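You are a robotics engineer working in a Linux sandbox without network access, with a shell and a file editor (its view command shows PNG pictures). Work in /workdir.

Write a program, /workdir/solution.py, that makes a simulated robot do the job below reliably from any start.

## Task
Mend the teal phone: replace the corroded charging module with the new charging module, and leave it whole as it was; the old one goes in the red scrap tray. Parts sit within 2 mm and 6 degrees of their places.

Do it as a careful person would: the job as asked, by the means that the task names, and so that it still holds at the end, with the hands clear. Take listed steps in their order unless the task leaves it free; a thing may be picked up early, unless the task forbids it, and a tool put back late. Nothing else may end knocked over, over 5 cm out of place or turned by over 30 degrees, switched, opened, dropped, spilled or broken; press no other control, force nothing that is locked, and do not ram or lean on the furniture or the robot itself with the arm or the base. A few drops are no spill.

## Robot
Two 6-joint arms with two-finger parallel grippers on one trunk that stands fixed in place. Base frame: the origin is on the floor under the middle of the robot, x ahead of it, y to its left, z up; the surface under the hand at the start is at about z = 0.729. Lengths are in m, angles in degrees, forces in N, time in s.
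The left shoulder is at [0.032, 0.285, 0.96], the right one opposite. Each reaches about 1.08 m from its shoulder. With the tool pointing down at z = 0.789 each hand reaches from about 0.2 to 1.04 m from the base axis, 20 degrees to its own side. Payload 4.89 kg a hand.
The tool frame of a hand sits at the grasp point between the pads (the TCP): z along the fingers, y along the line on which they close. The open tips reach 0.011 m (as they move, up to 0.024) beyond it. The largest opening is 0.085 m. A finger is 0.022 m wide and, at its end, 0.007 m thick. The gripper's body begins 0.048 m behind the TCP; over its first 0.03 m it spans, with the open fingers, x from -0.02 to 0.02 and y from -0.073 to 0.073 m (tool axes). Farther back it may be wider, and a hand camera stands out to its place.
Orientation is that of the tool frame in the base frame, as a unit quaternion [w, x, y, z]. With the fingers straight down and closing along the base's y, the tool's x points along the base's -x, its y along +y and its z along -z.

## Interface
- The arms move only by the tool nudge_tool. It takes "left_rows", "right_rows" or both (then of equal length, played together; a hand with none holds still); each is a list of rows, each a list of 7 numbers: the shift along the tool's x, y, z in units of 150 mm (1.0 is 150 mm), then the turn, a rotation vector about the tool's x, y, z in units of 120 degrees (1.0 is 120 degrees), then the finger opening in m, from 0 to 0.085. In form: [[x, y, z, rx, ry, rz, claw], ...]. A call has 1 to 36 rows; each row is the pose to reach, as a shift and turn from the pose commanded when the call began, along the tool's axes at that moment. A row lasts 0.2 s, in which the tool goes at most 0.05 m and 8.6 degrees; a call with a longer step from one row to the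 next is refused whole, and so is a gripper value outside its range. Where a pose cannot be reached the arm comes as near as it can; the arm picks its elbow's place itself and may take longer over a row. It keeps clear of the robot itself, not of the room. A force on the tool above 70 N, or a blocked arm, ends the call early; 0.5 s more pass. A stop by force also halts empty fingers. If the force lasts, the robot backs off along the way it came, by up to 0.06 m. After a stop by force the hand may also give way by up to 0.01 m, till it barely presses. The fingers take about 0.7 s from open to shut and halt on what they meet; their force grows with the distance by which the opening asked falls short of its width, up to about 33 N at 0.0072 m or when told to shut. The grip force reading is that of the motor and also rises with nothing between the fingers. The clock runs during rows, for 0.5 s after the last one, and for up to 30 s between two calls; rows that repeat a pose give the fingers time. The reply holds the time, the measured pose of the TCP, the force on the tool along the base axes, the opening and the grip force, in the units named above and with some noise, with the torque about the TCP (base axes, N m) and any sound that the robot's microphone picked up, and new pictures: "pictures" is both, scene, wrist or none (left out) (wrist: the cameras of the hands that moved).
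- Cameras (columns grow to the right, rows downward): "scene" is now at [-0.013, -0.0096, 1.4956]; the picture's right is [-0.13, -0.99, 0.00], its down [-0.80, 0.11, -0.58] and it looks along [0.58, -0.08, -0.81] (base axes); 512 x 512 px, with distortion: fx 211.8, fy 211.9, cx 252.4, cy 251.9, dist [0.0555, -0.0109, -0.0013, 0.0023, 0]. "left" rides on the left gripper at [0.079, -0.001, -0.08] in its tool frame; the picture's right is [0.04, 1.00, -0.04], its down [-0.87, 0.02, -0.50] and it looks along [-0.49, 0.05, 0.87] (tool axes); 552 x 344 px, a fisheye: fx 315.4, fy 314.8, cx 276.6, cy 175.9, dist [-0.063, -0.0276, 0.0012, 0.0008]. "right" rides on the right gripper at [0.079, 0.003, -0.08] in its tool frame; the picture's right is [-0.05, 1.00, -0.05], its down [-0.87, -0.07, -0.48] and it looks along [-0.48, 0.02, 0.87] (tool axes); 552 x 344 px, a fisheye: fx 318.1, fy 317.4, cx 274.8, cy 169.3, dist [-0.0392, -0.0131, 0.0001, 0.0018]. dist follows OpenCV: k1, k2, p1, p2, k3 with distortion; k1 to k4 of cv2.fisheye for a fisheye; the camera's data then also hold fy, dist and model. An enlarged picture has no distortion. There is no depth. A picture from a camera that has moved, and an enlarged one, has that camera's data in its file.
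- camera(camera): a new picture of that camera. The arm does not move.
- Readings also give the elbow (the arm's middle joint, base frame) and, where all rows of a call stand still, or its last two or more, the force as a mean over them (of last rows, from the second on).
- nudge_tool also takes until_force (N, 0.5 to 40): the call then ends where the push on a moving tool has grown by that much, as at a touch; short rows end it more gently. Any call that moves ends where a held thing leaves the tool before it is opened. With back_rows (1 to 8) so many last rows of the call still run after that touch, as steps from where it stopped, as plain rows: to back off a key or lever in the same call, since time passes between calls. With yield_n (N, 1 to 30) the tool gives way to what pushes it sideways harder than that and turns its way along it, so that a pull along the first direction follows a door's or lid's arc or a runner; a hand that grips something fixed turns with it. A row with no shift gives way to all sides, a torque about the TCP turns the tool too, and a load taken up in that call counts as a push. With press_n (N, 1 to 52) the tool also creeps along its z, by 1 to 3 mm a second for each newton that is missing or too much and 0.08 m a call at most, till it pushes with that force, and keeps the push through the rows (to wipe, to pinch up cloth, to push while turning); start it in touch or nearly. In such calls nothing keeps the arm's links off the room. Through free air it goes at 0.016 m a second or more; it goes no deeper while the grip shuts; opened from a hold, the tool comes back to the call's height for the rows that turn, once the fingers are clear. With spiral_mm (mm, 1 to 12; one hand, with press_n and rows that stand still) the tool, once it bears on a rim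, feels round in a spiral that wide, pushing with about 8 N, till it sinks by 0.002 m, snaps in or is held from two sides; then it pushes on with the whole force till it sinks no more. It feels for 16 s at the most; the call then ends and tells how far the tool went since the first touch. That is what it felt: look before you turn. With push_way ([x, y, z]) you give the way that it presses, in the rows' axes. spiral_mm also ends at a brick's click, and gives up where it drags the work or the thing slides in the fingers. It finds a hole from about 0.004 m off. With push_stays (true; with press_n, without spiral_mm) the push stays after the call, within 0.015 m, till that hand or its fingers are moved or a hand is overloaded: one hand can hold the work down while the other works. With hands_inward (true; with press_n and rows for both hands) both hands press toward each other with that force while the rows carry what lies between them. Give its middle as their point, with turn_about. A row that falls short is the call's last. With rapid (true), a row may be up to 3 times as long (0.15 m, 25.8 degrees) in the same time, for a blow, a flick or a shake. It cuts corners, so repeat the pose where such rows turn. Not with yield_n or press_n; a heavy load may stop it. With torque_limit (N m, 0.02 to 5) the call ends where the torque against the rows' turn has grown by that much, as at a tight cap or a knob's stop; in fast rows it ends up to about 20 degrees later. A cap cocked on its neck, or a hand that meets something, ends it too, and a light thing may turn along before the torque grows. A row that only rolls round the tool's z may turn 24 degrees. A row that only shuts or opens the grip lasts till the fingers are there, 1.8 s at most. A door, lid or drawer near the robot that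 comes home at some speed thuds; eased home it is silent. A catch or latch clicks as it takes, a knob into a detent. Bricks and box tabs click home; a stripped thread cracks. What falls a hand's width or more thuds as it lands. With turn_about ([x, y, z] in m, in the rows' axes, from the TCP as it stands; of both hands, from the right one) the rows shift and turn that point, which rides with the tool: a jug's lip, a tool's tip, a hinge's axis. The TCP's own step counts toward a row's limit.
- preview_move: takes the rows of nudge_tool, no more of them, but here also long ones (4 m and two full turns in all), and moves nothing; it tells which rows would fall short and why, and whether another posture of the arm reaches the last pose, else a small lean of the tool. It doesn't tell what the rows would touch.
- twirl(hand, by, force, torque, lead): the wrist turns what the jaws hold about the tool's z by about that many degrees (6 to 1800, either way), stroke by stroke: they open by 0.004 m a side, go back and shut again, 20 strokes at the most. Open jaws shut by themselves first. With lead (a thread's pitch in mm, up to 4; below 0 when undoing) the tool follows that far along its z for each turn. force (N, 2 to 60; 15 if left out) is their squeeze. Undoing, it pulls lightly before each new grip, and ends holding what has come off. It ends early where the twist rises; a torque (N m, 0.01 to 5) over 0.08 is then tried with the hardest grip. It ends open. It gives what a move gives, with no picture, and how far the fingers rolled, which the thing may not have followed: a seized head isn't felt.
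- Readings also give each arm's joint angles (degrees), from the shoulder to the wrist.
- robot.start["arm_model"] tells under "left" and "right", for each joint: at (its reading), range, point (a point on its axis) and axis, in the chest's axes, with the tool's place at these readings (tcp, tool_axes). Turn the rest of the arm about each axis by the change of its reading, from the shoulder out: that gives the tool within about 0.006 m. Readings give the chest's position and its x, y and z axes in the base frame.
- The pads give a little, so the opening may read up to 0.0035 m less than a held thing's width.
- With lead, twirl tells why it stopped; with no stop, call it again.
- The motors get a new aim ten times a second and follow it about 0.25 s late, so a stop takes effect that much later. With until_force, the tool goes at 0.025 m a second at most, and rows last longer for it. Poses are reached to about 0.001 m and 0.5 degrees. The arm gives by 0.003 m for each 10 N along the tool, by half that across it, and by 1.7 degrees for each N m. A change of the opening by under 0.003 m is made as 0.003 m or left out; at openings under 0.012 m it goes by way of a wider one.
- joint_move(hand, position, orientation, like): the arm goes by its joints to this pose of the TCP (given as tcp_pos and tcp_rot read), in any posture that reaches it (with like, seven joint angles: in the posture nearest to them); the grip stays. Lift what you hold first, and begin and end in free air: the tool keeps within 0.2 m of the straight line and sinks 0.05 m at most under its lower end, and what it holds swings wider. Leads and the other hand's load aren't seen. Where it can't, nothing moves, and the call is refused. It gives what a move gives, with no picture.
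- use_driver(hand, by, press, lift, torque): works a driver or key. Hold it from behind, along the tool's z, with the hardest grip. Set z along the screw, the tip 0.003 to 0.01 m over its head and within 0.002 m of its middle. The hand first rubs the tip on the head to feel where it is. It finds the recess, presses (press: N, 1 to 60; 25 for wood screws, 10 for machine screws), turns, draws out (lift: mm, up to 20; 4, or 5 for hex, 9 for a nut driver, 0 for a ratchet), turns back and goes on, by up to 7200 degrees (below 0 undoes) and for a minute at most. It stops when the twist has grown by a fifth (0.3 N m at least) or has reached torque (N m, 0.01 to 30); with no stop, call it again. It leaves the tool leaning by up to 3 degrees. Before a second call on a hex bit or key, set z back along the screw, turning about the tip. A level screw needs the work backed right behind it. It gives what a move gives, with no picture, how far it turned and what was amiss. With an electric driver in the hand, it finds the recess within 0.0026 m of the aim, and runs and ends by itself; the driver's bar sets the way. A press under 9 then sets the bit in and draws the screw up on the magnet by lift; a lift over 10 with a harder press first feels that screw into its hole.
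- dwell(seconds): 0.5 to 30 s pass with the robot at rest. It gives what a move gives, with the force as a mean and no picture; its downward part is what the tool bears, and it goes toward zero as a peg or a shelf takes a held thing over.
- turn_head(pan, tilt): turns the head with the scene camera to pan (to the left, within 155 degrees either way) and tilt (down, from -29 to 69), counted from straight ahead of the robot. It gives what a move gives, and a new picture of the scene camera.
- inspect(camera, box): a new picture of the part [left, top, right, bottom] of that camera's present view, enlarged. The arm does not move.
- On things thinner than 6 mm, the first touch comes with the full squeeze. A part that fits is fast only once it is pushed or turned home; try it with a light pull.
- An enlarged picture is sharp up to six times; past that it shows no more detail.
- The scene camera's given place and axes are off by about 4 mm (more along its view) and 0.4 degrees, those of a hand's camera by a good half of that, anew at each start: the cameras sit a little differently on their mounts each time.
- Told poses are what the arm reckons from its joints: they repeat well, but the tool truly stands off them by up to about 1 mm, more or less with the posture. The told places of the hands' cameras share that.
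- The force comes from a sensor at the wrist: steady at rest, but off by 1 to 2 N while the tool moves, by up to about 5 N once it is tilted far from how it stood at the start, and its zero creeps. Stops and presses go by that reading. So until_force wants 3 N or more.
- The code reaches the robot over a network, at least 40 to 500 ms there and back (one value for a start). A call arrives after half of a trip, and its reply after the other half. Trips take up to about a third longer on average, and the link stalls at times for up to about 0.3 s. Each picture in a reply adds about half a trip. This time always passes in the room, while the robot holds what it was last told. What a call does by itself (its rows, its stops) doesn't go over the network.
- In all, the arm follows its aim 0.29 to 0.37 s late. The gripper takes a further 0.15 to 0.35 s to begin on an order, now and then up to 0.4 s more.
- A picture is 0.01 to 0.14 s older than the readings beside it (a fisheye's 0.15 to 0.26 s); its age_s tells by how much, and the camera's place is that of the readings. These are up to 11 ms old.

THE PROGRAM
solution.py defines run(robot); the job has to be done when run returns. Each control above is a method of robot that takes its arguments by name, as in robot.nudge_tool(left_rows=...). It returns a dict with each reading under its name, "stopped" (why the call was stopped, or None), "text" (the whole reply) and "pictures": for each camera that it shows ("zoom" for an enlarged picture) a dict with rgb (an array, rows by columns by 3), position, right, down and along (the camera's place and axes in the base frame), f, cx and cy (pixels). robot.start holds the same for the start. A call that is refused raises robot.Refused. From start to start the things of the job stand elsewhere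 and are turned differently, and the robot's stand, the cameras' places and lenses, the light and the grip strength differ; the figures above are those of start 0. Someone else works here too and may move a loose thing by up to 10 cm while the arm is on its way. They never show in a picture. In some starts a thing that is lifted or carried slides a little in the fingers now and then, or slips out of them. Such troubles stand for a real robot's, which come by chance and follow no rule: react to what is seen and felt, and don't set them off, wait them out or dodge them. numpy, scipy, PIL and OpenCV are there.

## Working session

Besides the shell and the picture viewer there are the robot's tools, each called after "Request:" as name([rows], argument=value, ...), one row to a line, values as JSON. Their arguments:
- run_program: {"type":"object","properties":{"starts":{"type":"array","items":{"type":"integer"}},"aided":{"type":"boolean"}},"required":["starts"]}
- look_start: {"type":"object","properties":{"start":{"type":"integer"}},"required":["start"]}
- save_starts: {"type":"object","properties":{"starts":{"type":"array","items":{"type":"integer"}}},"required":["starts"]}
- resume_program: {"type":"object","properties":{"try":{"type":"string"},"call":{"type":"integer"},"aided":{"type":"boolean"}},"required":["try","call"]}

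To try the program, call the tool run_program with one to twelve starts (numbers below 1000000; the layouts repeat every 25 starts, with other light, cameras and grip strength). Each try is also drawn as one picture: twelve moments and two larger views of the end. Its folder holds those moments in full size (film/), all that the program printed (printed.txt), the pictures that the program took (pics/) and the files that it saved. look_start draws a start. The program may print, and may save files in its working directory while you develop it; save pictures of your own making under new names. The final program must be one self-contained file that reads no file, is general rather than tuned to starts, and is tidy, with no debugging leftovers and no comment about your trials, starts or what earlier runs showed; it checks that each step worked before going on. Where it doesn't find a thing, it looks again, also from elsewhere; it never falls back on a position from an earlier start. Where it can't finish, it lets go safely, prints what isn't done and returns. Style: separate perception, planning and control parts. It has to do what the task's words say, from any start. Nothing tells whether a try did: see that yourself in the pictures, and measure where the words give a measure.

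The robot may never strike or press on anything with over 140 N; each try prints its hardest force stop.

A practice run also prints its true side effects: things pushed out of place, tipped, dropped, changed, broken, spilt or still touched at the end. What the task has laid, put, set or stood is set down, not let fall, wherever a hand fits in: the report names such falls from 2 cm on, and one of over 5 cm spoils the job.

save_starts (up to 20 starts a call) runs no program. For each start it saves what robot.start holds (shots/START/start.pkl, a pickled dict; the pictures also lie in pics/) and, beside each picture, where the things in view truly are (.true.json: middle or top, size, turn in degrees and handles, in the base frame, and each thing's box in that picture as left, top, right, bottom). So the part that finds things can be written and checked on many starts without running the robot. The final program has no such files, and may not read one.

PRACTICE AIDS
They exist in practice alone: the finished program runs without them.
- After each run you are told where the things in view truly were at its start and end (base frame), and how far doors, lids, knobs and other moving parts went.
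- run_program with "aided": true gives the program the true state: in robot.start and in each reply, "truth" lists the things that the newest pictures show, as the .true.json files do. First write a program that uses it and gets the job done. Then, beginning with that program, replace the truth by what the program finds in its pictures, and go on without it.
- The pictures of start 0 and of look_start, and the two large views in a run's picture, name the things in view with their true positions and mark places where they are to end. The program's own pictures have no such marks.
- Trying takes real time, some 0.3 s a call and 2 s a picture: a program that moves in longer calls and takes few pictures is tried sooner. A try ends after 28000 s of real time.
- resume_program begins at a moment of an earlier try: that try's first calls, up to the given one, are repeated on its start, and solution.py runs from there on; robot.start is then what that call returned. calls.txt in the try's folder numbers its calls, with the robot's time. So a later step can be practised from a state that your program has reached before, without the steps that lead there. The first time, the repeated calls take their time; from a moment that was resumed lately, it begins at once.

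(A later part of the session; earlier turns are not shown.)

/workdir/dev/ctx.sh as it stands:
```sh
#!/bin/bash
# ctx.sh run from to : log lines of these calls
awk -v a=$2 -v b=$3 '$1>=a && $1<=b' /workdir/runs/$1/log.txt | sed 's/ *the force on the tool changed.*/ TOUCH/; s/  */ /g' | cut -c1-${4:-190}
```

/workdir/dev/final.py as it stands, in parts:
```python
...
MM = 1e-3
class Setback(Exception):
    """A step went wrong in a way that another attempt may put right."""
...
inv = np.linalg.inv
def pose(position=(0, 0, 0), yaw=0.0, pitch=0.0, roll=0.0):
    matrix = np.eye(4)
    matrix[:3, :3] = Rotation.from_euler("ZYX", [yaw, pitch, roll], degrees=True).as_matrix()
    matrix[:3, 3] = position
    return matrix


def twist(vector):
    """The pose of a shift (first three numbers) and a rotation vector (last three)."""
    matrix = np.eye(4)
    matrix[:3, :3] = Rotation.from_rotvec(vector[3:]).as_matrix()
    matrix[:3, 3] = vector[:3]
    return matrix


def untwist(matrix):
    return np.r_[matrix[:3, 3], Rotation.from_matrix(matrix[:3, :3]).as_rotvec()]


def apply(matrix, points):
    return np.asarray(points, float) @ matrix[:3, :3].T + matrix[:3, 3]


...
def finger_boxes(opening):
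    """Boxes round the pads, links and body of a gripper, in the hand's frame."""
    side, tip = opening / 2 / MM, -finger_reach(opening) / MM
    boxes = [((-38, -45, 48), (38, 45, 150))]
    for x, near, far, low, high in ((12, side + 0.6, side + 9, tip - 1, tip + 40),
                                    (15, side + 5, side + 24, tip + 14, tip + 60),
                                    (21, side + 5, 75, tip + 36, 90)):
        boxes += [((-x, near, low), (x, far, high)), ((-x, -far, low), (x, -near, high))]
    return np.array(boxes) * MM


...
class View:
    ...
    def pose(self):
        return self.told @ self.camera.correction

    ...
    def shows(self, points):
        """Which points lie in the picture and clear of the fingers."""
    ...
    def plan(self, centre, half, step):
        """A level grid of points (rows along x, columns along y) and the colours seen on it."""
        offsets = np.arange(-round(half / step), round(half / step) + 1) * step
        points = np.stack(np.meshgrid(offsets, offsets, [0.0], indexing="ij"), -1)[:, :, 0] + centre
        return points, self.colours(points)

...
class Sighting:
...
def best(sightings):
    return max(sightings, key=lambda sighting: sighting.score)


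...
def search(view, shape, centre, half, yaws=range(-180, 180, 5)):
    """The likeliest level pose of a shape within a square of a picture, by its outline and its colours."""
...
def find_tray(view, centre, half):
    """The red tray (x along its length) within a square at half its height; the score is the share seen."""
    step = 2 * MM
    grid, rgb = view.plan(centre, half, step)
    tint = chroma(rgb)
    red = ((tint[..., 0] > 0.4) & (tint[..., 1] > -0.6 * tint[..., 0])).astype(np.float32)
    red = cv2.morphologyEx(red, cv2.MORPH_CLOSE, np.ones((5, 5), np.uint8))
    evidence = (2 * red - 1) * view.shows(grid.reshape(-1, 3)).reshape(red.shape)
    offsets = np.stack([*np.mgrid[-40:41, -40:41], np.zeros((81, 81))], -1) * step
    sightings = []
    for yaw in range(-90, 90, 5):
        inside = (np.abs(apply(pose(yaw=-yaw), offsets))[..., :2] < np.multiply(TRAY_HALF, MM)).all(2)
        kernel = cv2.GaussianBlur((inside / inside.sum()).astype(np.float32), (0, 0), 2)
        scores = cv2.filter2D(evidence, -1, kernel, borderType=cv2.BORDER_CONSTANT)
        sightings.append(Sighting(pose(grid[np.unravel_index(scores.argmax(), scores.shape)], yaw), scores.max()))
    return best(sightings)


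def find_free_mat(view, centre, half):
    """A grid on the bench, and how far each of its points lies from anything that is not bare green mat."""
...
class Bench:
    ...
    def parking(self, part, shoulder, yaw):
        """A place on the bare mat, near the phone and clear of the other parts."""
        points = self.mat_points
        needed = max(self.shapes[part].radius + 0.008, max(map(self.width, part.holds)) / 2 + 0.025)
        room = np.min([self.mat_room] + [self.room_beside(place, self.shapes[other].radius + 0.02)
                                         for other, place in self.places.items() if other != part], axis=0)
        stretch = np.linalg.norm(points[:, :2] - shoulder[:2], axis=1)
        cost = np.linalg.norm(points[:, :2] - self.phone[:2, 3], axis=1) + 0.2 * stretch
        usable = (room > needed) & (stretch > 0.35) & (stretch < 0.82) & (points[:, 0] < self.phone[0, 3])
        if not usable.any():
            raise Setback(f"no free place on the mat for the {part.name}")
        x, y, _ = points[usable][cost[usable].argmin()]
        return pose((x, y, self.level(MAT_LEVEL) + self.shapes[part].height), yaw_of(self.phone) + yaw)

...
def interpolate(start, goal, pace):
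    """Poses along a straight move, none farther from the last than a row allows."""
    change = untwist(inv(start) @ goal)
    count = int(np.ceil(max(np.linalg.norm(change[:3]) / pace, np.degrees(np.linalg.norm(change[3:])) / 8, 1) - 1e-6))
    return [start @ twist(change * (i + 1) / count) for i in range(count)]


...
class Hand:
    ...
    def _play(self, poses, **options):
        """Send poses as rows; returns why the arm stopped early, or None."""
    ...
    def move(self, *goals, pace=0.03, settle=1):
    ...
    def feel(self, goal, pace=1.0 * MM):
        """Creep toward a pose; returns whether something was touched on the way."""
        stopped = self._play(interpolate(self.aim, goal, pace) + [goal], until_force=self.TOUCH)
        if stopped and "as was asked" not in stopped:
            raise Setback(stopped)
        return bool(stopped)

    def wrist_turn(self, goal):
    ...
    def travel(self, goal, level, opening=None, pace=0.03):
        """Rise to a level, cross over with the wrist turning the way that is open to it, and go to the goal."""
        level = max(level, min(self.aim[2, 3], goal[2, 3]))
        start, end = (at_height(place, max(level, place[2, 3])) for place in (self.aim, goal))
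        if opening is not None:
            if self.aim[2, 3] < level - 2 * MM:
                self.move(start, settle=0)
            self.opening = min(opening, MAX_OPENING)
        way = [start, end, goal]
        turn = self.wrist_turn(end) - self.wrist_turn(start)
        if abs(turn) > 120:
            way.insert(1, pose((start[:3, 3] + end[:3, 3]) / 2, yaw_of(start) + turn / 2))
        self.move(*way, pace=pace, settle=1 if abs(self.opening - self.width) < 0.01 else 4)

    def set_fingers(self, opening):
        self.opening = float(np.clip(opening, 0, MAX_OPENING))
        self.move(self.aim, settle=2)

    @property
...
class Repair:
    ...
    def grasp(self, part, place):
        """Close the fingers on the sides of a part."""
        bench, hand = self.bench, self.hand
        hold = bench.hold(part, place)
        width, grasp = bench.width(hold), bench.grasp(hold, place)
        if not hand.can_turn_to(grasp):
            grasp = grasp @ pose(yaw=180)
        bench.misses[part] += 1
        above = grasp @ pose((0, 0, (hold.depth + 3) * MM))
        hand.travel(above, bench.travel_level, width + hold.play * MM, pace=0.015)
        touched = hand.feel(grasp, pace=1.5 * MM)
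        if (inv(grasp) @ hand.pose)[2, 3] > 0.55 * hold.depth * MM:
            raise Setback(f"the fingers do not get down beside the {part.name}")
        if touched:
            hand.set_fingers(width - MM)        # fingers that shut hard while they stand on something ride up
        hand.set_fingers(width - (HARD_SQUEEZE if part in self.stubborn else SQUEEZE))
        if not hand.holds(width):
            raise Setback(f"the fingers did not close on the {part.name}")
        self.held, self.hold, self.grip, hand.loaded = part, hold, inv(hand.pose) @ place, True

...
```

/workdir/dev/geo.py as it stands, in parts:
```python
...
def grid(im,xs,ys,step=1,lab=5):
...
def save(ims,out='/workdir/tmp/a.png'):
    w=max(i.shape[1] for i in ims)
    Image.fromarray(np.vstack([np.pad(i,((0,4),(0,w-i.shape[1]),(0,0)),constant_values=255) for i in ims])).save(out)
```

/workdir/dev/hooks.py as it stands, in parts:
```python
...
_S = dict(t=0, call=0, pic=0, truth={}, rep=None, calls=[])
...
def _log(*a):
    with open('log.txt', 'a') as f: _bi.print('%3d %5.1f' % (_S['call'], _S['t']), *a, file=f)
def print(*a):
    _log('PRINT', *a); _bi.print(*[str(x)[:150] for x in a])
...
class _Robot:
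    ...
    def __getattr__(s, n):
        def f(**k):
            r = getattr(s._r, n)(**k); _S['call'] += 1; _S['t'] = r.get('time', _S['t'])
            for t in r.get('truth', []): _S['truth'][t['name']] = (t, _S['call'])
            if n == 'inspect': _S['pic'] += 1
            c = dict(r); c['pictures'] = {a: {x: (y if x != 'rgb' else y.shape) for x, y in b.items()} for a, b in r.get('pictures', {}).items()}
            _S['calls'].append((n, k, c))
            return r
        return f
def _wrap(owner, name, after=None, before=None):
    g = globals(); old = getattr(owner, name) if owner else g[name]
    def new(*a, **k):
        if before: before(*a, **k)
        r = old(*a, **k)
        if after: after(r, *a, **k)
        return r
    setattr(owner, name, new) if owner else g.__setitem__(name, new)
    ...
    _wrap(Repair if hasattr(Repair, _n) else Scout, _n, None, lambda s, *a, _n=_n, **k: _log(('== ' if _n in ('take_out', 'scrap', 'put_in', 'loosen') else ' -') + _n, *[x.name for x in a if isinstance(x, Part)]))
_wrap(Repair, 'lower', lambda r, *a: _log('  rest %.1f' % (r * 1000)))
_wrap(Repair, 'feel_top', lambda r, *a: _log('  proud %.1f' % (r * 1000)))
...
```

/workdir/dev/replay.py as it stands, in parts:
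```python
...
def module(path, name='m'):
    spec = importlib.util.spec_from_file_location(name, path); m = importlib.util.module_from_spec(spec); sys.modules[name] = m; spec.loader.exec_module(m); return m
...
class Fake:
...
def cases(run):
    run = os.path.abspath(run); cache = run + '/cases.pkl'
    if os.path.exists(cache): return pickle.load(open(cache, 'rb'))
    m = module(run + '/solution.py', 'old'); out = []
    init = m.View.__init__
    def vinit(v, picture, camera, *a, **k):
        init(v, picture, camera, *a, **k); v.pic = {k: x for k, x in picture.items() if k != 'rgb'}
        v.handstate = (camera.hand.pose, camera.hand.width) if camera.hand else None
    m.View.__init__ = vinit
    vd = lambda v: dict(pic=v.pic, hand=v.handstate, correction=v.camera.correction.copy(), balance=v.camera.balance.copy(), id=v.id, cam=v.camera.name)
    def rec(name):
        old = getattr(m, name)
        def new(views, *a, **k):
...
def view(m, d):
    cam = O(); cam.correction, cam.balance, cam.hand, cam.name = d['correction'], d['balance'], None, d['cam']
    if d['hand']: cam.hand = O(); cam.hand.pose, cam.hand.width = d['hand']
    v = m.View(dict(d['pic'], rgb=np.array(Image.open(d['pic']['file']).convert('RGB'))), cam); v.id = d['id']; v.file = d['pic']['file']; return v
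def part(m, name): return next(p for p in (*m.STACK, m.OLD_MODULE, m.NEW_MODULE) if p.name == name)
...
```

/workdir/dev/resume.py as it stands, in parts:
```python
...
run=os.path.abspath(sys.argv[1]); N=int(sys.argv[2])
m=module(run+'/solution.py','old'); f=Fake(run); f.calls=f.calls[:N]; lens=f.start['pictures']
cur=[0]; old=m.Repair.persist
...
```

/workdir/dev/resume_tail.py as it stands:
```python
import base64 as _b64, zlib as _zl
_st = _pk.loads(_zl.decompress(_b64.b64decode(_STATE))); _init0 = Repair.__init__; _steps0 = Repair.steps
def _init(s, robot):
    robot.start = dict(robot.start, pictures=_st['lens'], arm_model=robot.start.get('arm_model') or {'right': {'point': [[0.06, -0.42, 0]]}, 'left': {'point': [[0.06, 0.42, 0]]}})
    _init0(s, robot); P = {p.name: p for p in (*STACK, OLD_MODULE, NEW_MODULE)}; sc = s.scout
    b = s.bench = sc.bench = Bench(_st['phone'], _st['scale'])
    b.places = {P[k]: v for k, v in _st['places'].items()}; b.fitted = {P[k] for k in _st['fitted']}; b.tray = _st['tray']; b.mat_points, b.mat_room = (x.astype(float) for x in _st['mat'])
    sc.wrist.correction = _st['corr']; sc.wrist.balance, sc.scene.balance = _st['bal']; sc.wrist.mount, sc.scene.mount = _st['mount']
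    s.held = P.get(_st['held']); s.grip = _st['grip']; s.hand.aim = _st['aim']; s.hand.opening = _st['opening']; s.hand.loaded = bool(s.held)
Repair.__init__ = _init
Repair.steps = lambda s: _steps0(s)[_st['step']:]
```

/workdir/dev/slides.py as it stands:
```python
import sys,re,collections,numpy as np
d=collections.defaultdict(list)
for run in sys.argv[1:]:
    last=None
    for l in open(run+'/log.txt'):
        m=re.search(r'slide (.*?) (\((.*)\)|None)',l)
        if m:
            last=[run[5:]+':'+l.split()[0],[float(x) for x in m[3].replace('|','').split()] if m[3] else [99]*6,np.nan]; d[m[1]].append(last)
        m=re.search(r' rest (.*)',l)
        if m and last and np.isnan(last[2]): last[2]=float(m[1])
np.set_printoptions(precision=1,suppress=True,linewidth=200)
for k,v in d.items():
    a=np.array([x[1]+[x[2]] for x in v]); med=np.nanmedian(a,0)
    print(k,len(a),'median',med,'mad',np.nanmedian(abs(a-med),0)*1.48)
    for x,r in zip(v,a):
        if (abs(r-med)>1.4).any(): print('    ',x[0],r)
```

```bash
cd /workdir && cat > dev/ed.py <<'E'
def sub(path, a, b, n=1):
    path={'m':'src/1_model.py','v':'src/2_perception.py','p':'src/3_planning.py','c':'src/4_control.py','s':'src/5_scout.py','j':'src/6_job.py','h':'dev/hooks.py'}.get(path,path)
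    path='/workdir/'+path; s=open(path).read(); assert s.count(a)==n, (path,a,s.count(a)); open(path,'w').write(s.replace(a,b))
E
PYTHONPATH=dev python3 - <<'E'
from ed import sub
sub('m','(12, side + 0.6, side + 9,','(12, side - 1, side + 9,')
sub('v','''    evidence = (2 * red - 1) * view.shows(grid.reshape(-1, 3)).reshape(red.shape)
''','''    seen = view.shows(grid.reshape(-1, 3)).reshape(red.shape).astype(np.float32)
''')
sub('v','''        scores = cv2.filter2D(evidence, -1, kernel, borderType=cv2.BORDER_CONSTANT)
        sightings.append(Sighting(pose(grid[np.unravel_index(scores.argmax(), scores.shape)], yaw), scores.max()))
    return best(sightings)
''','''        evidence, share = (cv2.filter2D(layer, -1, kernel, borderType=cv2.BORDER_CONSTANT)
                           for layer in ((2 * red - 1) * seen, seen))
        peak = np.unravel_index(evidence.argmax(), evidence.shape)
        if evidence[peak] > most:
            most, found = evidence[peak], Sighting(pose(grid[peak], yaw), evidence[peak] / max(share[peak], 0.35))
    return found
''')
sub('v','''    sightings = []
    for yaw in range(-90, 90, 5):''','''    most, found = 0.0, Sighting(pose(centre), 0.0)
    for yaw in range(-90, 90, 5):''')
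sub('v','''within a square at half its height; the score is the share seen."""''','''within a square at half its height."""''')
sub('p','''        needed = max(self.shapes[part].radius + 0.008, max(map(self.width, part.holds)) / 2 + 0.025)
''','''        needed = self.shapes[part].radius + 0.025
''')
sub('p','self.shapes[other].radius + 0.02)','self.shapes[other].radius + 0.005)')
sub('c','''        """Creep toward a pose; returns whether something was touched on the way."""
        stopped = self._play(interpolate(self.aim, goal, pace) + [goal], until_force=self.TOUCH)
        if stopped and "as was asked" not in stopped:
            raise Setback(stopped)
        return bool(stopped)
''','''        """Creep toward a pose; returns whether something was touched: that is, felt twice in one place."""
        last = None
        while stopped := self._play(interpolate(self.aim, goal, pace) + [goal], until_force=self.TOUCH):
            if "as was asked" not in stopped:
                raise Setback(stopped)
            if last is not None and np.linalg.norm((self.pose - last)[:3, 3]) < 0.7 * MM:
                return True
            last = self.pose
        return False
''')
sub('c','''        self.move(*way, pace=pace, settle=1 if abs(self.opening - self.width) < 0.01 else 4)
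''','''        self.move(*way, pace=pace, settle=1 if abs(self.opening - self.width) < 0.01 else 4)
        # Rows count from the robot's own aim, which stops leave uncertain; in free air the pose shows it.
        drift = untwist(inv(self.aim) @ self.pose)
        if np.linalg.norm(drift[:3]) < 4 * MM:
            self.aim = self.aim @ twist(0.4 * drift)
''')
sub('j','''        touched = hand.feel(grasp, pace=1.5 * MM)
''','''        hand.feel(grasp, pace=1.5 * MM)
''')
sub('j','''        if touched:
            hand.set_fingers(width - MM)        # fingers that shut hard while they stand on something ride up
''','''        hand.set_fingers(width - MM)        # fingers that shut hard at once ride up on whatever they stand on
''')
sub('h','''            r = getattr(s._r, n)(**k); _S['call'] += 1;''','''            if n == 'nudge_tool' and _S.get('drop') and len(k.get('right_rows', ())) > 6: r = _drop(s._r, k['right_rows'])
            else: r = getattr(s._r, n)(**k)
            _S['call'] += 1;''')
sub('h','''def _wrap(owner''','''_DROPS = 0
def _drop(robot, rows):
    _S['drop'] = 0; rng = _S['rng']; h = _S['rep'].hand; b = _S['rep'].bench
    P = np.array([apply(inv(b.phone) @ h.aim @ h.TOOL_AXES, np.array(r[:3]) * 0.15) for r in rows])
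    near = [i for i in range(1, len(rows) - 1) if abs(P[i, 0]) < 0.16 and abs(P[i, 1]) < 0.24] or [2]
    i = max(int(rng.choice(near)) - 2, 0)
    rows = [list(r[:6]) + [min(r[6] + 0.014, 0.085) if n >= i else r[6]] for n, r in enumerate(rows[:i + 4])]
    r = robot.nudge_tool(right_rows=rows); t = r['text']
    r = robot.nudge_tool(right_rows=[[0] * 6 + [h.opening]] * 3); r['stopped'] = 'TEST DROP: the held thing left the tool'
    _log('  DROP', _S['rep'].held.name, [l for l in t.splitlines() if l.startswith('heard')])
    return r
def _maybe_drop(s, target):
    rng = _S.setdefault('rng', np.random.default_rng(int(s.bench.phone[0, 3] * 1e9) + int(_tm.time())))
    key = (s.held.name, _S.get('step'))
    if key not in _S.setdefault('dropped', set()) and rng.random() < _DROPS: _S['drop'] = 1
    _S['dropped'].add(key)
def _wrap(owner''')
sub('h','''_wrap(Repair, 'lower', lambda''','''for _n in ('take_out', 'scrap', 'put_in'): _wrap(Repair, _n, None, lambda *a, _n=_n: _S.__setitem__('step', _n))
_wrap(Repair, 'carry', lambda *a: _S.__setitem__('drop', 0), _maybe_drop)
_wrap(Repair, 'lower', lambda''')
E
cat > build.sh <<'E'
#!/bin/bash
# build.sh [dev [drop chance]]
cd /workdir; cat src/[1-6]_*.py > solution.py; cp solution.py dev/final.py
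[ "$1" = dev ] && cat dev/hooks.py >> solution.py
[ -n "$2" ] && printf '\n_DROPS = %s\n' $2 >> solution.py
python3 -c "import solution" 
E
./build.sh dev 0.8
```

```text
(no output)
```

```bash
cd /workdir && PYTHONPATH=dev python3 - <<'E'
from ed import sub
sub('s','tray.score > 0.25','tray.score > 0.4')
E
./build.sh dev 0.8
```

```text
(no output)
```

Request:
run_program(starts=[25,26,27,28,31,32], aided=true)

```text
start 25: the program ran to its end; ended at 211 s after 118 calls; force stops 0; side effects: none; picture: runs/020_start25/film.png
truly, at the start (base frame, m): phone body middle [0.61, 0.039, 0.76], turned -108.0 degrees; charging module middle [0.57, -0.068, 0.746], turned -83.0 degrees; teal back cover middle [0.61, 0.039, 0.764], turned -108.0 degrees; scrap top [0.636, -0.201, 0.741], turned 148.0 degrees; phone holder middle [0.61, 0.039, 0.747], turned -108.0 degrees; port repair parts board middle [0.63, 0.058, 0.736], turned -91.0 degrees; red scrap tray middle [0.636, -0.201, 0.747], turned 148.0 degrees; port repair leaflet middle [0.898, 0.04, 0.862], turned -94.0 degrees
truly, at the end (base frame, m): phone body middle [0.61, 0.039, 0.76], turned -108.0 degrees; charging module middle [0.57, -0.068, 0.746], turned -83.0 degrees; teal back cover middle [0.61, 0.039, 0.765], turned -108.0 degrees; scrap top [0.636, -0.201, 0.741], turned 148.0 degrees; red scrap tray middle [0.636, -0.201, 0.747], turned 148.0 degrees
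Trying again: no free place on the mat for the back cover
Trying again: no free place on the mat for the back cover
Trying again: no free place on the mat for the back cover
Trying again: no free place on the mat for the back cover
Trying again: no free place on the mat for the back cover
Trying again: no free place on the mat for the back cover
Trying again: no free place on the mat for the back cover
Stopped: no free place on the mat for the back cover. Not done: take out the back cover; take out the battery; take out the speaker box; take out the

start 26: the program ran to its end; ended at 630 s after 327 calls; force stops 0; side effects: none; picture: runs/020_start26/film.png
truly, at the start (base frame, m): phone body middle [0.671, -0.045, 0.765], turned -90.0 degrees; charging module middle [0.6, -0.148, 0.752], turned -95.0 degrees; teal back cover middle [0.671, -0.045, 0.769], turned -90.0 degrees; scrap top [0.671, -0.291, 0.746], turned 170.0 degrees; red scrap tray middle [0.671, -0.291, 0.752], turned 170.0 degrees; phone holder middle [0.671, -0.045, 0.752], turned -90.0 degrees; port repair parts board middle [0.673, -0.022, 0.742], turned -95.0 degrees
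truly, at the end (base frame, m): phone body middle [0.671, -0.045, 0.765], turned -90.0 degrees; charging module middle [0.6, -0.148, 0.752], turned -95.0 degrees; link strip middle [0.433, -0.287, 0.738], turned -90.0 degrees; speaker box middle [0.478, 0.079, 0.739], turned -90.0 degrees; flat battery middle [0.448, -0.182, 0.738], turned -90.0 degrees; teal back cover middle [0.421, -0.042, 0.74], turned -90.0 degrees; corroded charging module middle [0.365, -0.155, 0.737], turned -90.0 degrees; scrap top [0.671, -0.291, 0.746], turned 170.0 degrees; red scrap tray middle [0.671, -0.291, 0.752], turned 170.0 degrees; phone holder middle [0.671, -0.045, 0.752], turned -90.0 degrees; port repair parts board middle [0.673, -0.022, 0.742], turned -95.0 degrees; label feeder middle [0.594, 0.719, 0.772], turned -101.0 degrees
Trying again: TEST DROP: the held thing left the tool
Trying again: TEST DROP: the held thing left the tool
Trying again: TEST DROP: the held thing left the tool
Trying again: TEST DROP: the held thing left the tool
Trying again: TEST DROP: the held thing left the tool
Trying again: the scrap tray is no longer where it stood
Trying again: the scrap tray is no longer where it stood
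Trying again: the scrap tray is no longer where it stood
Trying again: the scrap tray is no longer where it stood
Trying again: the scrap tray is no longer where it stood
Trying again: the scrap tray is no longer where it stood
Stopped: the scrap tray is no longer where it stood. Not done: put the corroded module in the scrap tray; fit the new module; fit the link strip; fit

start 27: the program ran to its end; ended at 1523 s after 659 calls; force stops 3, the hardest at 100 N; side effects: none; picture: runs/020_start27/film.png
truly, at the start (base frame, m): phone body middle [0.656, 0.053, 0.755], turned -78.0 degrees; charging module middle [0.6, -0.086, 0.741], turned -86.0 degrees; teal back cover middle [0.656, 0.053, 0.758], turned -78.0 degrees; scrap top [0.7, -0.172, 0.735], turned 151.0 degrees; red scrap tray middle [0.7, -0.172, 0.741], turned 151.0 degrees; phone holder middle [0.656, 0.053, 0.741], turned -78.0 degrees; port repair parts board middle [0.652, 0.052, 0.731], turned -86.0 degrees; port repair leaflet middle [0.919, 0.07, 0.856], turned -83.0 degrees
truly, at the end (base frame, m): phone body middle [0.656, 0.053, 0.755], turned -78.0 degrees; charging module middle [0.609, 0.043, 0.755], turned -78.0 degrees; link strip middle [0.655, 0.053, 0.757], turned -78.0 degrees; speaker box middle [0.352, 0.095, 0.728], turned -168.0 degrees; flat battery middle [0.448, 0.121, 0.727], turned -78.0 degrees; teal back cover middle [0.421, -0.02, 0.729], turned -78.0 degrees; corroded charging module middle [0.703, -0.175, 0.737], turned -120.0 degrees; scrap top [0.7, -0.172, 0.735], turned 151.0 degrees; red scrap tray middle [0.7, -0.172, 0.741], turned 151.0 degrees
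Trying again: TEST DROP: the held thing left the tool
Trying again: TEST DROP: the held thing left the tool
Trying again: TEST DROP: the held thing left the tool
Trying again: TEST DROP: the held thing left the tool
Trying again: TEST DROP: the held thing left the tool
Trying again: the scrap tray is no longer where it stood
Trying again: TEST DROP: the held thing left the tool
Trying again: TEST DROP: the held thing left the tool
Trying again: the speaker box is not to be seen
Trying again: stopped in row 9 (right hand): the force on the tool passed its limit at 100 N (the readings are from after the stop); the commanded pos
Trying again: the fingers do not get down beside the speaker box
Trying again: the speaker box is not to be seen
Trying again: the speaker box is not to be seen
Trying again: stopped in row 27 (right hand): the force on the tool passed its limit at 75 N (the readings are from after the stop); the commanded pos
Stopped: stopped in row 4 (right hand): the force on the tool passed its limit at 70 N (the readings are from after the stop); the commanded pose is n

start 28: the program ran to its end; ended at 505 s after 309 calls; force stops 0; side effects: none; picture: runs/020_start28/film.png
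truly, at the start (base frame, m): phone body middle [0.69, 0.019, 0.768], turned -81.0 degrees; charging module middle [0.639, -0.098, 0.756], turned -115.0 degrees; teal back cover middle [0.69, 0.019, 0.772], turned -81.0 degrees; scrap top [0.7, -0.202, 0.75], turned -52.0 degrees; red scrap tray middle [0.7, -0.202, 0.756], turned -52.0 degrees; phone holder middle [0.69, 0.019, 0.755], turned -81.0 degrees; port repair parts board middle [0.695, 0.034, 0.746], turned -87.0 degrees
truly, at the end (base frame, m): phone body middle [0.69, 0.018, 0.768], turned -81.0 degrees; charging module middle [0.645, -0.101, 0.756], turned -114.0 degrees; link strip middle [0.689, 0.018, 0.77], turned -81.0 degrees; speaker box middle [0.641, 0.011, 0.771], turned -81.0 degrees; flat battery middle [0.611, -0.083, 0.756], turned 104.0 degrees; teal back cover middle [0.458, -0.008, 0.744], turned -82.0 degrees; corroded charging module middle [0.645, 0.011, 0.769], turned -81.0 degrees; scrap top [0.7, -0.202, 0.75], turned -52.0 degrees; red scrap tray middle [0.7, -0.202, 0.756], turned -52.0 degrees
Trying again: TEST DROP: the held thing left the tool
Trying again: TEST DROP: the held thing left the tool
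Trying again: the battery is not to be seen
Trying again: the battery is not to be seen
Trying again: the battery is not to be seen
Trying again: the battery is not to be seen
Trying again: the battery is not to be seen
Trying again: the battery is not to be seen
Stopped: the battery is not to be seen. Not done: take out the battery; take out the speaker box; take out the link strip; put the corroded module in

start 31: the program ran to its end; ended at 752 s after 438 calls; force stops 0; side effects: none; picture: runs/020_start31/film.png
truly, at the start (base frame, m): phone body middle [0.631, 0.03, 0.758], turned -75.0 degrees; charging module middle [0.607, -0.09, 0.743], turned -102.0 degrees; teal back cover middle [0.631, 0.03, 0.761], turned -75.0 degrees; scrap top [0.697, -0.16, 0.737], turned 32.0 degrees; phone holder middle [0.631, 0.03, 0.744], turned -75.0 degrees; port repair parts board middle [0.657, 0.043, 0.733], turned -86.0 degrees; red scrap tray middle [0.697, -0.16, 0.743], turned 32.0 degrees; port repair leaflet middle [0.923, 0.036, 0.858], turned -87.0 degrees
truly, at the end (base frame, m): phone body middle [0.631, 0.03, 0.758], turned -75.0 degrees; charging module middle [0.583, 0.017, 0.758], turned -75.0 degrees; teal back cover middle [0.631, 0.03, 0.761], turned -75.0 degrees; corroded charging module middle [0.698, -0.16, 0.739], turned -145.0 degrees; scrap top [0.697, -0.16, 0.737], turned 32.0 degrees; red scrap tray middle [0.697, -0.16, 0.743], turned 32.0 degrees
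Trying again: TEST DROP: the held thing left the tool
Trying again: TEST DROP: the held thing left the tool
Trying again: TEST DROP: the held thing left the tool
Trying again: TEST DROP: the held thing left the tool
Trying again: TEST DROP: the held thing left the tool
Trying again: TEST DROP: the held thing left the tool
Trying again: TEST DROP: the held thing left the tool
Trying again: TEST DROP: the held thing left the tool
Trying again: stopped in row 4 (right hand): the held thing left the tool; the commanded pose is now the measured one
The phone is mended and the corroded module lies in the scrap tray.

start 32: the program ran to its end; ended at 995 s after 508 calls; force stops 0; side effects: none; picture: runs/020_start32/film.png
truly, at the start (base frame, m): phone body middle [0.644, -0.036, 0.755], turned -102.0 degrees; charging module middle [0.589, -0.144, 0.741], turned -93.0 degrees; teal back cover middle [0.644, -0.036, 0.758], turned -102.0 degrees; scrap top [0.641, -0.247, 0.735], turned 4.0 degrees; port repair parts board middle [0.658, -0.02, 0.732], turned -93.0 degrees; phone holder middle [0.644, -0.036, 0.742], turned -102.0 degrees; red scrap tray middle [0.641, -0.247, 0.741], turned 4.0 degrees; port repair leaflet middle [0.93, -0.088, 0.857], turned -92.0 degrees
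truly, at the end (base frame, m): phone body middle [0.644, -0.036, 0.755], turned -102.0 degrees; charging module middle [0.598, -0.026, 0.756], turned -102.0 degrees; teal back cover middle [0.644, -0.036, 0.758], turned -102.0 degrees; corroded charging module middle [0.637, -0.239, 0.737], turned 91.0 degrees; scrap top [0.642, -0.247, 0.735], turned 4.0 degrees; red scrap tray middle [0.642, -0.247, 0.741], turned 4.0 degrees; phone holder middle [0.644, -0.036, 0.742], turned -102.0 degrees; port repair parts board middle [0.658, -0.02, 0.732], turned -93.0 degrees
Trying again: stopped in row 7 (right hand): the held thing left the tool; the commanded pose is now the measured one
Trying again: TEST DROP: the held thing left the tool
Trying again: TEST DROP: the held thing left the tool
Trying again: TEST DROP: the held thing left the tool
Trying again: stopped in row 1 (right hand): the held thing left the tool; the commanded pose is now the measured one
Trying again: TEST DROP: the held thing left the tool
Trying again: the fingers do not get down beside the corroded module
Trying again: the fingers do not get down beside the corroded module
Trying again: TEST DROP: the held thing left the tool
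Trying again: TEST DROP: the held thing left the tool
Trying again: TEST DROP: the held thing left the tool
Trying again: the fingers did not close on the battery
Trying again: TEST DROP: the held thing left the tool
Trying again: TEST DROP: the held thing left the tool
The phone is mended and the corroded module lies in the scrap tray.
```

```bash
cd /workdir && grep -h "tray [0-9]\|balance" runs/020_start2{5,6,7}/log.txt | cut -c1-120 | head -30; cat > dev/mat.py <<'E'
import sys; sys.path.insert(0,'dev')
from replay import *
m=module('/workdir/dev/final.py'); ims=[]
for r in sys.argv[1:]:
    c=[c for c in cases(r) if c['kind']=='find_free_mat'][0]; v=view(m,c['views'][0])
    g,rgb=v.plan(*c['args'],0.003); pts,room=m.find_free_mat(v,*c['args']); room=room.reshape(g.shape[:2])
    im=rgb.clip(0,255).astype(np.uint8); b=im.copy(); b[room==0]=(255,0,255); b[(room>0.1)]//=2
    ims.append(np.vstack([im[::-1,::-1],b[::-1,::-1]]))
Image.fromarray(np.hstack(ims)).save('/tmp/o.png')
E
python3 dev/mat.py runs/020_start{25,26,27,28,31,32}; python3 - <<'E'
import glob
from PIL import Image
z=sorted(glob.glob('/workdir/runs/020_start26/pics/*_zoom.png'))
import re
ids=[int(re.search(r'tray (\d+)',l)[1]) for l in open('/workdir/runs/020_start26/log.txt') if re.search(r'tray (\d+)',l)]
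print(ids)
a=Image.open('/tmp/o.png'); M=Image.new('RGB',(a.width,a.height+360)); M.paste(a,(0,0))
for i,k in enumerate(ids[:4]): M.paste(Image.open(z[k-1]).resize((360,360)),(360*i,a.height))
M.save('/tmp/o.png')
E
```

```text
  4   6.3   balance scene [0.98 0.99 1.03] light 161
  6  12.8   balance right [0.94 1.   1.07] light 169
 20  41.1   tray 7 score 0.98 (649.8 -197.3 745.7 | -30.0 0.0 0.0) [[0.636, -0.201, 0.747], 148.0]
  4   6.3   balance scene [0.99 1.   1.  ] light 154
  6  12.2   balance right [0.98 1.   1.01] light 147
 21  40.0   tray 7 score 0.97 (673.5 -305.2 751.6 | -10.0 0.0 0.0) [[0.671, -0.291, 0.752], 170.0]
170 310.6   tray 36 score 0.33 (671.5 -293.2 751.6 | -10.0 0.0 0.0) [[0.671, -0.291, 0.752], 170.0]
182 332.8   tray 38 score 0.00 (209.8 0.7 751.6 | -15.0 0.0 0.0) [[0.671, -0.291, 0.752], 170.0]
184 336.8   tray 39 score 0.97 (673.5 -305.2 751.6 | -10.0 0.0 0.0) [[0.671, -0.291, 0.752], 170.0]
194 358.1   tray 41 score 0.33 (671.5 -293.2 751.6 | -10.0 0.0 0.0) [[0.671, -0.291, 0.752], 170.0]
206 381.6   tray 43 score 0.00 (344.5 21.3 751.6 | -60.0 0.0 0.0) [[0.671, -0.291, 0.752], 170.0]
208 386.8   tray 44 score 0.97 (673.5 -305.2 751.6 | -10.0 0.0 0.0) [[0.671, -0.291, 0.752], 170.0]
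217 409.4   tray 46 score 0.33 (671.5 -293.2 751.6 | -10.0 0.0 0.0) [[0.671, -0.291, 0.752], 170.0]
229 431.2   tray 48 score 0.00 (211.3 -2.9 751.6 | 55.0 0.0 0.0) [[0.671, -0.291, 0.752], 170.0]
231 435.1   tray 49 score 0.97 (673.5 -305.2 751.6 | -10.0 0.0 0.0) [[0.671, -0.291, 0.752], 170.0]
241 456.8   tray 51 score 0.33 (671.5 -293.2 751.6 | -10.0 0.0 0.0) [[0.671, -0.291, 0.752], 170.0]
253 480.3   tray 53 score 0.00 (343.7 29.0 751.6 | -60.0 0.0 0.0) [[0.671, -0.291, 0.752], 170.0]
255 485.5   tray 54 score 0.97 (673.5 -305.2 751.6 | -10.0 0.0 0.0) [[0.671, -0.291, 0.752], 170.0]
265 509.2   tray 56 score 0.33 (671.5 -293.2 751.6 | -10.0 0.0 0.0) [[0.671, -0.291, 0.752], 170.0]
277 530.8   tray 58 score 0.00 (217.8 -298.6 751.6 | -70.0 0.0 0.0) [[0.671, -0.291, 0.752], 170.0]
279 534.7   tray 59 score 0.97 (673.5 -305.2 751.6 | -10.0 0.0 0.0) [[0.671, -0.291, 0.752], 170.0]
290 558.0   tray 61 score 0.34 (671.5 -293.2 751.6 | -10.0 0.0 0.0) [[0.671, -0.291, 0.752], 170.0]
302 581.6   tray 63 score 0.00 (644.1 2.8 751.6 | 50.0 0.0 0.0) [[0.671, -0.291, 0.752], 170.0]
304 586.9   tray 64 score 0.97 (673.5 -305.2 751.6 | -10.0 0.0 0.0) [[0.671, -0.291, 0.752], 170.0]
313 609.5   tray 66 score 0.33 (671.5 -293.2 751.6 | -10.0 0.0 0.0) [[0.671, -0.291, 0.752], 170.0]
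  4   6.4   balance scene [1.01 0.95 1.04] light 152
  6  12.8   balance right [1.04 0.98 0.98] light 149
 20  41.8   tray 7 score 0.93 (718.0 -172.5 740.4 | -30.0 0.0 0.0) [[0.7, -0.172, 0.741], 151.0]
171 360.3   tray 40 score 0.61 (684.8 -175.4 740.4 | 60.0 0.0 0.0) [[0.7, -0.172, 0.741], 151.0]
179 378.5   tray 41 score 0.37 (700.8 -169.4 740.4 | -25.0 0.0 0.0) [[0.7, -0.172, 0.741], 151.0]
[7, 36, 38, 39, 41, 43, 44, 46, 48, 49, 51, 53, 54, 56, 58, 59, 61, 63, 64, 66]Traceback (most recent call last):
  File "/workdir/dev/mat.py", line 5, in <module>
    c=[c for c in cases(r) if c['kind']=='find_free_mat'][0]; v=view(m,c['views'][0])
                  ~~~~~^^^
  File "/workdir/dev/replay.py", line 56, in cases
    try: m._run(m._Robot(Fake(run)))
         ~~~~~~^^^^^^^^^^^^^^^^^^^^^
  File "/workdir/runs/020_start26/solution.py", line 1263, in run
    repair.persist(*remaining[0][1:])
    ~~~~~~~~~~~~~~^^^^^^^^^^^^^^^^^^^
  File "/workdir/runs/020_start26/solution.py", line 1255, in persist
    self.let_go()
    ~~~~~~~~~~~^^
  File "/workdir/runs/020_start26/solution.py", line 1320, in new
    r = old(*a, **k)
  File "/workdir/runs/020_start26/solution.py", line 1152, in let_go
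    self.park(checked=False)
    ~~~~~~~~~^^^^^^^^^^^^^^^
  File "/workdir/runs/020_start26/solution.py", line 1140, in park
    if self.lower(spot) > 3 * MM and checked:
       ~~~~~~~~~~^^^^^^
  File "/workdir/runs/020_start26/solution.py", line 1320, in new
    r = old(*a, **k)
  File "/workdir/runs/020_start26/solution.py", line 1320, in new
    r = old(*a, **k)
  File "/workdir/runs/020_start26/solution.py", line 1121, in lower
    hand.move(at_height(goal, hand.aim[2, 3]), pace=0.012, settle=0)
    ~~~~~~~~~^^^^^^^^^^^^^^^^^^^^^^^^^^^^^^^^^^^^^^^^^^^^^^^^^^^^^^^
  File "/workdir/runs/020_start26/solution.py", line 777, in move
    stopped = self._play(poses + poses[-1:] * settle)
  File "/workdir/runs/020_start26/solution.py", line 1320, in new
    r = old(*a, **k)
  File "/workdir/runs/020_start26/solution.py", line 760, in _play
    reply = self.robot.nudge_tool(**{f"{self.side}_rows": rows}, **options)
  File "/workdir/runs/020_start26/solution.py", line 1292, in f
    else: r = getattr(s._r, n)(**k)
              ~~~~~~~~~~~~~~~~^^^^^
  File "/workdir/dev/replay.py", line 25, in f
    assert m == n, (m, n, s.i)
           ^^^^^^
AssertionError: ('inspect', 'nudge_tool', 34)
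```

View /tmp/o.png

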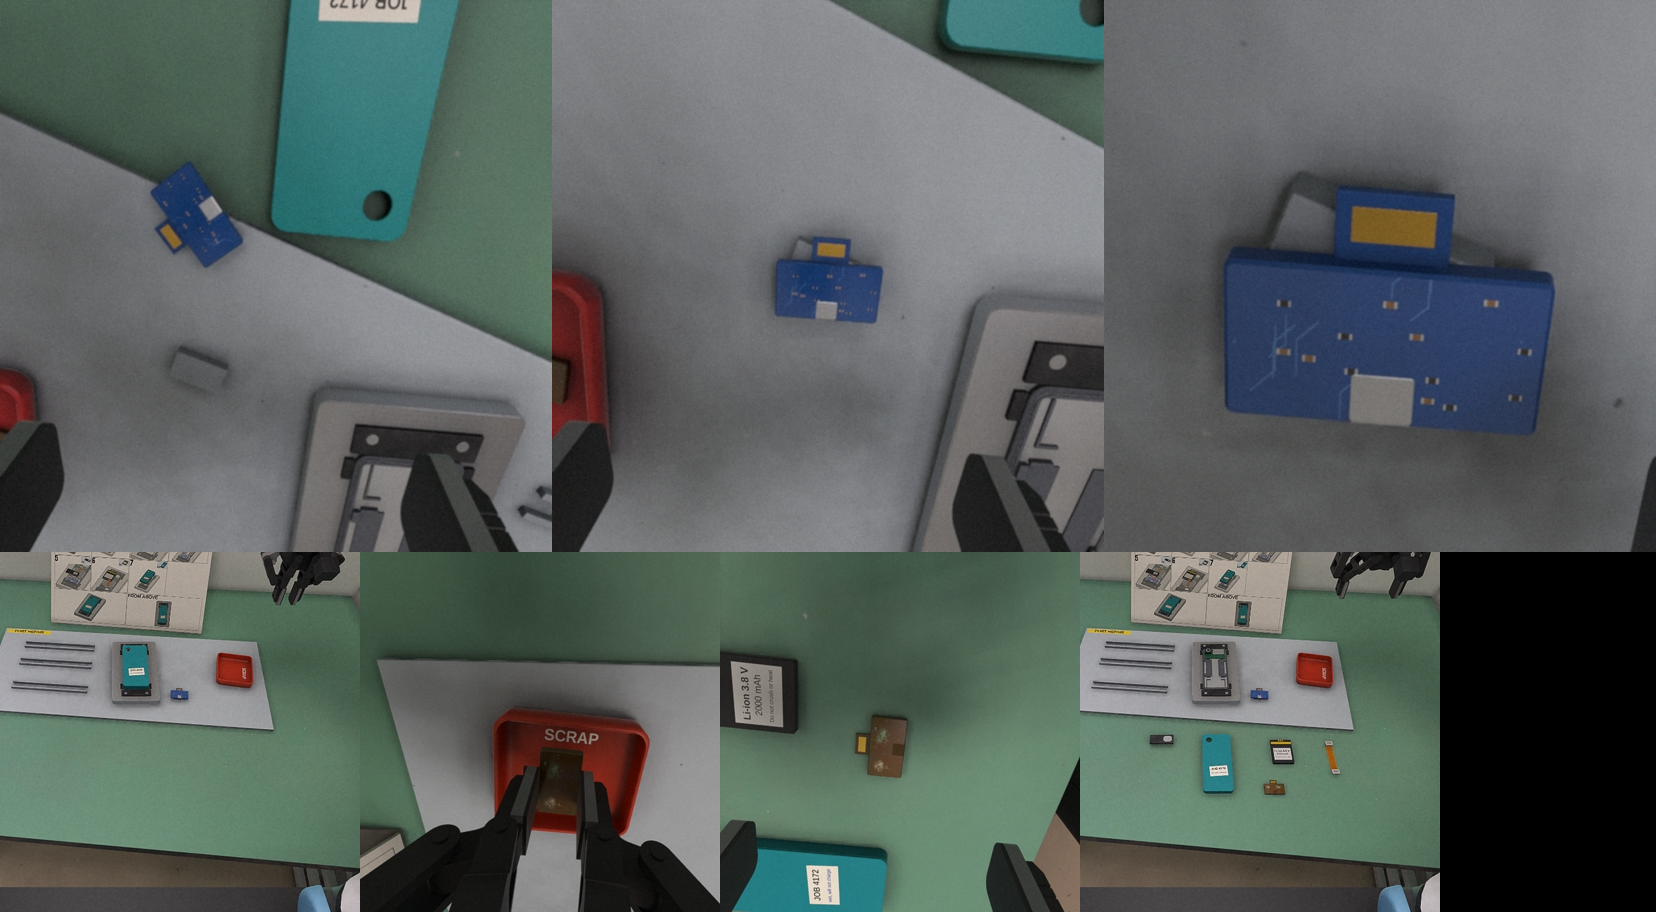

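```bash
cd /workdir && sed -i "s/m = module(run + '\/solution.py', 'old'); out = \[\]/m = module(run + '\/solution.py', 'old'); out = []; m._DROPS = 0/" dev/replay.py && sed -i "s/^m=module(run+'\/solution.py','old');/m=module(run+'\/solution.py','old'); m._DROPS=0;/" dev/resume.py && python3 dev/mat.py runs/020_start{25,26,27,28,31,32}
```

```text
(no output)
```

View /tmp/o.png

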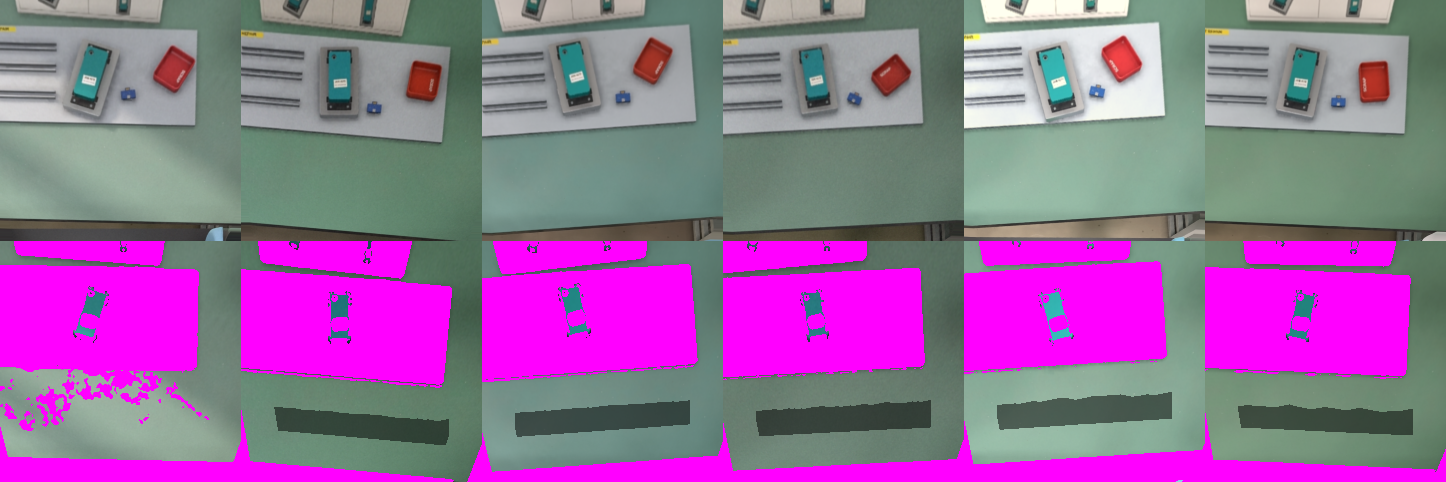

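```bash
cd /workdir && grep -n "DROP\|PRINT" runs/020_start27/log.txt | tail -12 | cut -c1-110; grep " fit speaker" runs/020_start27/log.txt | awk '$1>300' | sed 's/  */ /g' | awk '{s=$0; sub(/.*score /,"",s); s+=0; if (s>b[$1]) {b[$1]=s; l[$1]=$0}} END{for(k in l) print l[k]}' | sort -n | sed 's/chg ([^)]*)//' | head -12;  grep " fit battery" runs/020_start28/log.txt | sed 's/  */ /g' | awk '{s=$0; sub(/.*score /,"",s); s+=0; if (s>b[$1]) {b[$1]=s; l[$1]=$0}} END{for(k in l) print l[k]}' | sort -n | sed 's/chg ([^)]*)//' | head -6
```

```text
308:179 378.5 PRINT Trying again: the scrap tray is no longer where it stood
421:259 528.5   DROP link strip []
423:260 533.3 PRINT Trying again: TEST DROP: the held thing left the tool
502:308 639.6   DROP speaker box []
504:309 644.8 PRINT Trying again: TEST DROP: the held thing left the tool
626:363 766.9 PRINT Trying again: the speaker box is not to be seen
844:448 973.2 PRINT Trying again: stopped in row 9 (right hand): the force on the tool passed its limit at 100
864:456 995.2 PRINT Trying again: the fingers do not get down beside the speaker box
985:509 1134.8 PRINT Trying again: the speaker box is not to be seen
1101:557 1262.4 PRINT Trying again: the speaker box is not to be seen
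1208:604 1392.7 PRINT Trying again: stopped in row 27 (right hand): the force on the tool passed its limit at 
1315:651 1518.4 PRINT Stopped: stopped in row 4 (right hand): the force on the tool passed its limit at 70 N (
303 629.2 fit speaker box [66] score 0.96 seat (-165.5 -155.0 -29.9 | -0.6 -0.4 -0.1)  vs truth [ 0.05 0.29 -0.62] yaw -0.5 tilt 0
315 653.2 fit speaker box [68] score 0.59 seat (-19.9 11.2 -20.6 | -175.2 -13.5 -7.0)  vs truth(old) [107.5 193.52 0.88] yaw -176.0 tilt 0
317 657.0 fit speaker box [68, 69] score 0.56 seat (-30.3 2.4 4.1 | -179.0 -7.6 -1.4)  vs truth(old) [ 99.66 182.49 25.48] yaw -179.0 tilt 0
321 667.1 fit speaker box [71] score 0.64 seat (-136.2 -102.2 -28.7 | 8.0 5.0 -0.5)  vs truth(old) [18.26 57.85 -7.39] yaw 8.1 tilt 0
323 671.1 fit speaker box [71, 72] score 0.43 seat (-136.3 -102.2 -28.3 | 8.7 6.1 1.0)  vs truth(old) [18.07 57.87 -6.94] yaw 8.7 tilt 0
327 681.3 fit speaker box [74] score 0.60 seat (-27.4 -5.9 2.6 | -0.3 0.4 -1.0)  vs truth(old) [104.89 174.9 23.9 ] yaw -0.2 tilt 0
329 685.1 fit speaker box [74, 75] score 0.55 seat (-26.8 -7.0 -0.8 | 0.2 -12.0 0.4)  vs truth(old) [106.62 174.25 20.58] yaw 0.3 tilt 0
333 695.0 fit speaker box [77] score 0.64 seat (-136.1 -102.5 -28.9 | 7.7 5.0 -1.1)  vs truth(old) [18.43 57.51 -7.58] yaw 7.8 tilt 0
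335 698.8 fit speaker box [77, 78] score 0.59 seat (-135.2 -102.3 -32.1 | 8.2 1.5 -0.1)  vs truth(old) [ 19.53 58.12 -10.74] yaw 8.2 tilt 0
347 718.2 fit speaker box [84] score 0.65 seat (48.9 -19.9 3.6 | 90.2 -0.4 1.5)  vs truth(old) [182.28 177.28 24.87] yaw 90.3 tilt 0
349 724.1 fit speaker box [84, 85] score 0.35 seat (48.7 -20.0 4.8 | -89.9 0.6 0.7)  vs truth(old) [182.29 177.19 26.16] yaw -89.9 tilt 0
353 735.9 fit speaker box [87] score 0.39 seat (5.1 162.9 -22.2 | 172.1 7.2 0.0)  vs truth(old) [101.95 346.91 -0.83] yaw 172.2 tilt 0
 60 114.2 fit battery [17] score 0.93 seat (-0.7 -0.4 0.4 | 0.0 -0.2 0.1)  vs truth [-0.19 0.29 -0.16] yaw -0.4 tilt 0
 70 133.0 fit battery [18] score 0.07 seat (-143.6 -84.8 13.3 | 1.5 0.2 0.8)  vs truth [-50.83 -3.51 28.8 ] yaw 176.1 tilt 168
 72 136.1 fit battery [19] score 0.36 seat (-93.6 -88.1 -15.2 | 6.2 -9.5 -6.5)  vs truth [-0.17 0.38 0.39] yaw -179.7 tilt 168
 74 140.2 fit battery [19, 20] score 0.38 seat (-93.7 -88.2 -15.2 | 6.2 -9.2 -7.0)  vs truth [-0.29 0.26 0.36] yaw -179.8 tilt 168
 94 164.7 fit battery [30] score 0.38 seat (-93.8 -88.1 -15.1 | 6.2 -8.8 -6.8)  vs truth [-0.41 0.31 0.44] yaw -179.8 tilt 168
 96 168.7 fit battery [30, 31] score 0.38 seat (-93.9 -88.2 -15.3 | 6.2 -9.7 -6.6)  vs truth [-0.45 0.27 0.27] yaw -179.7 tilt 168
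```

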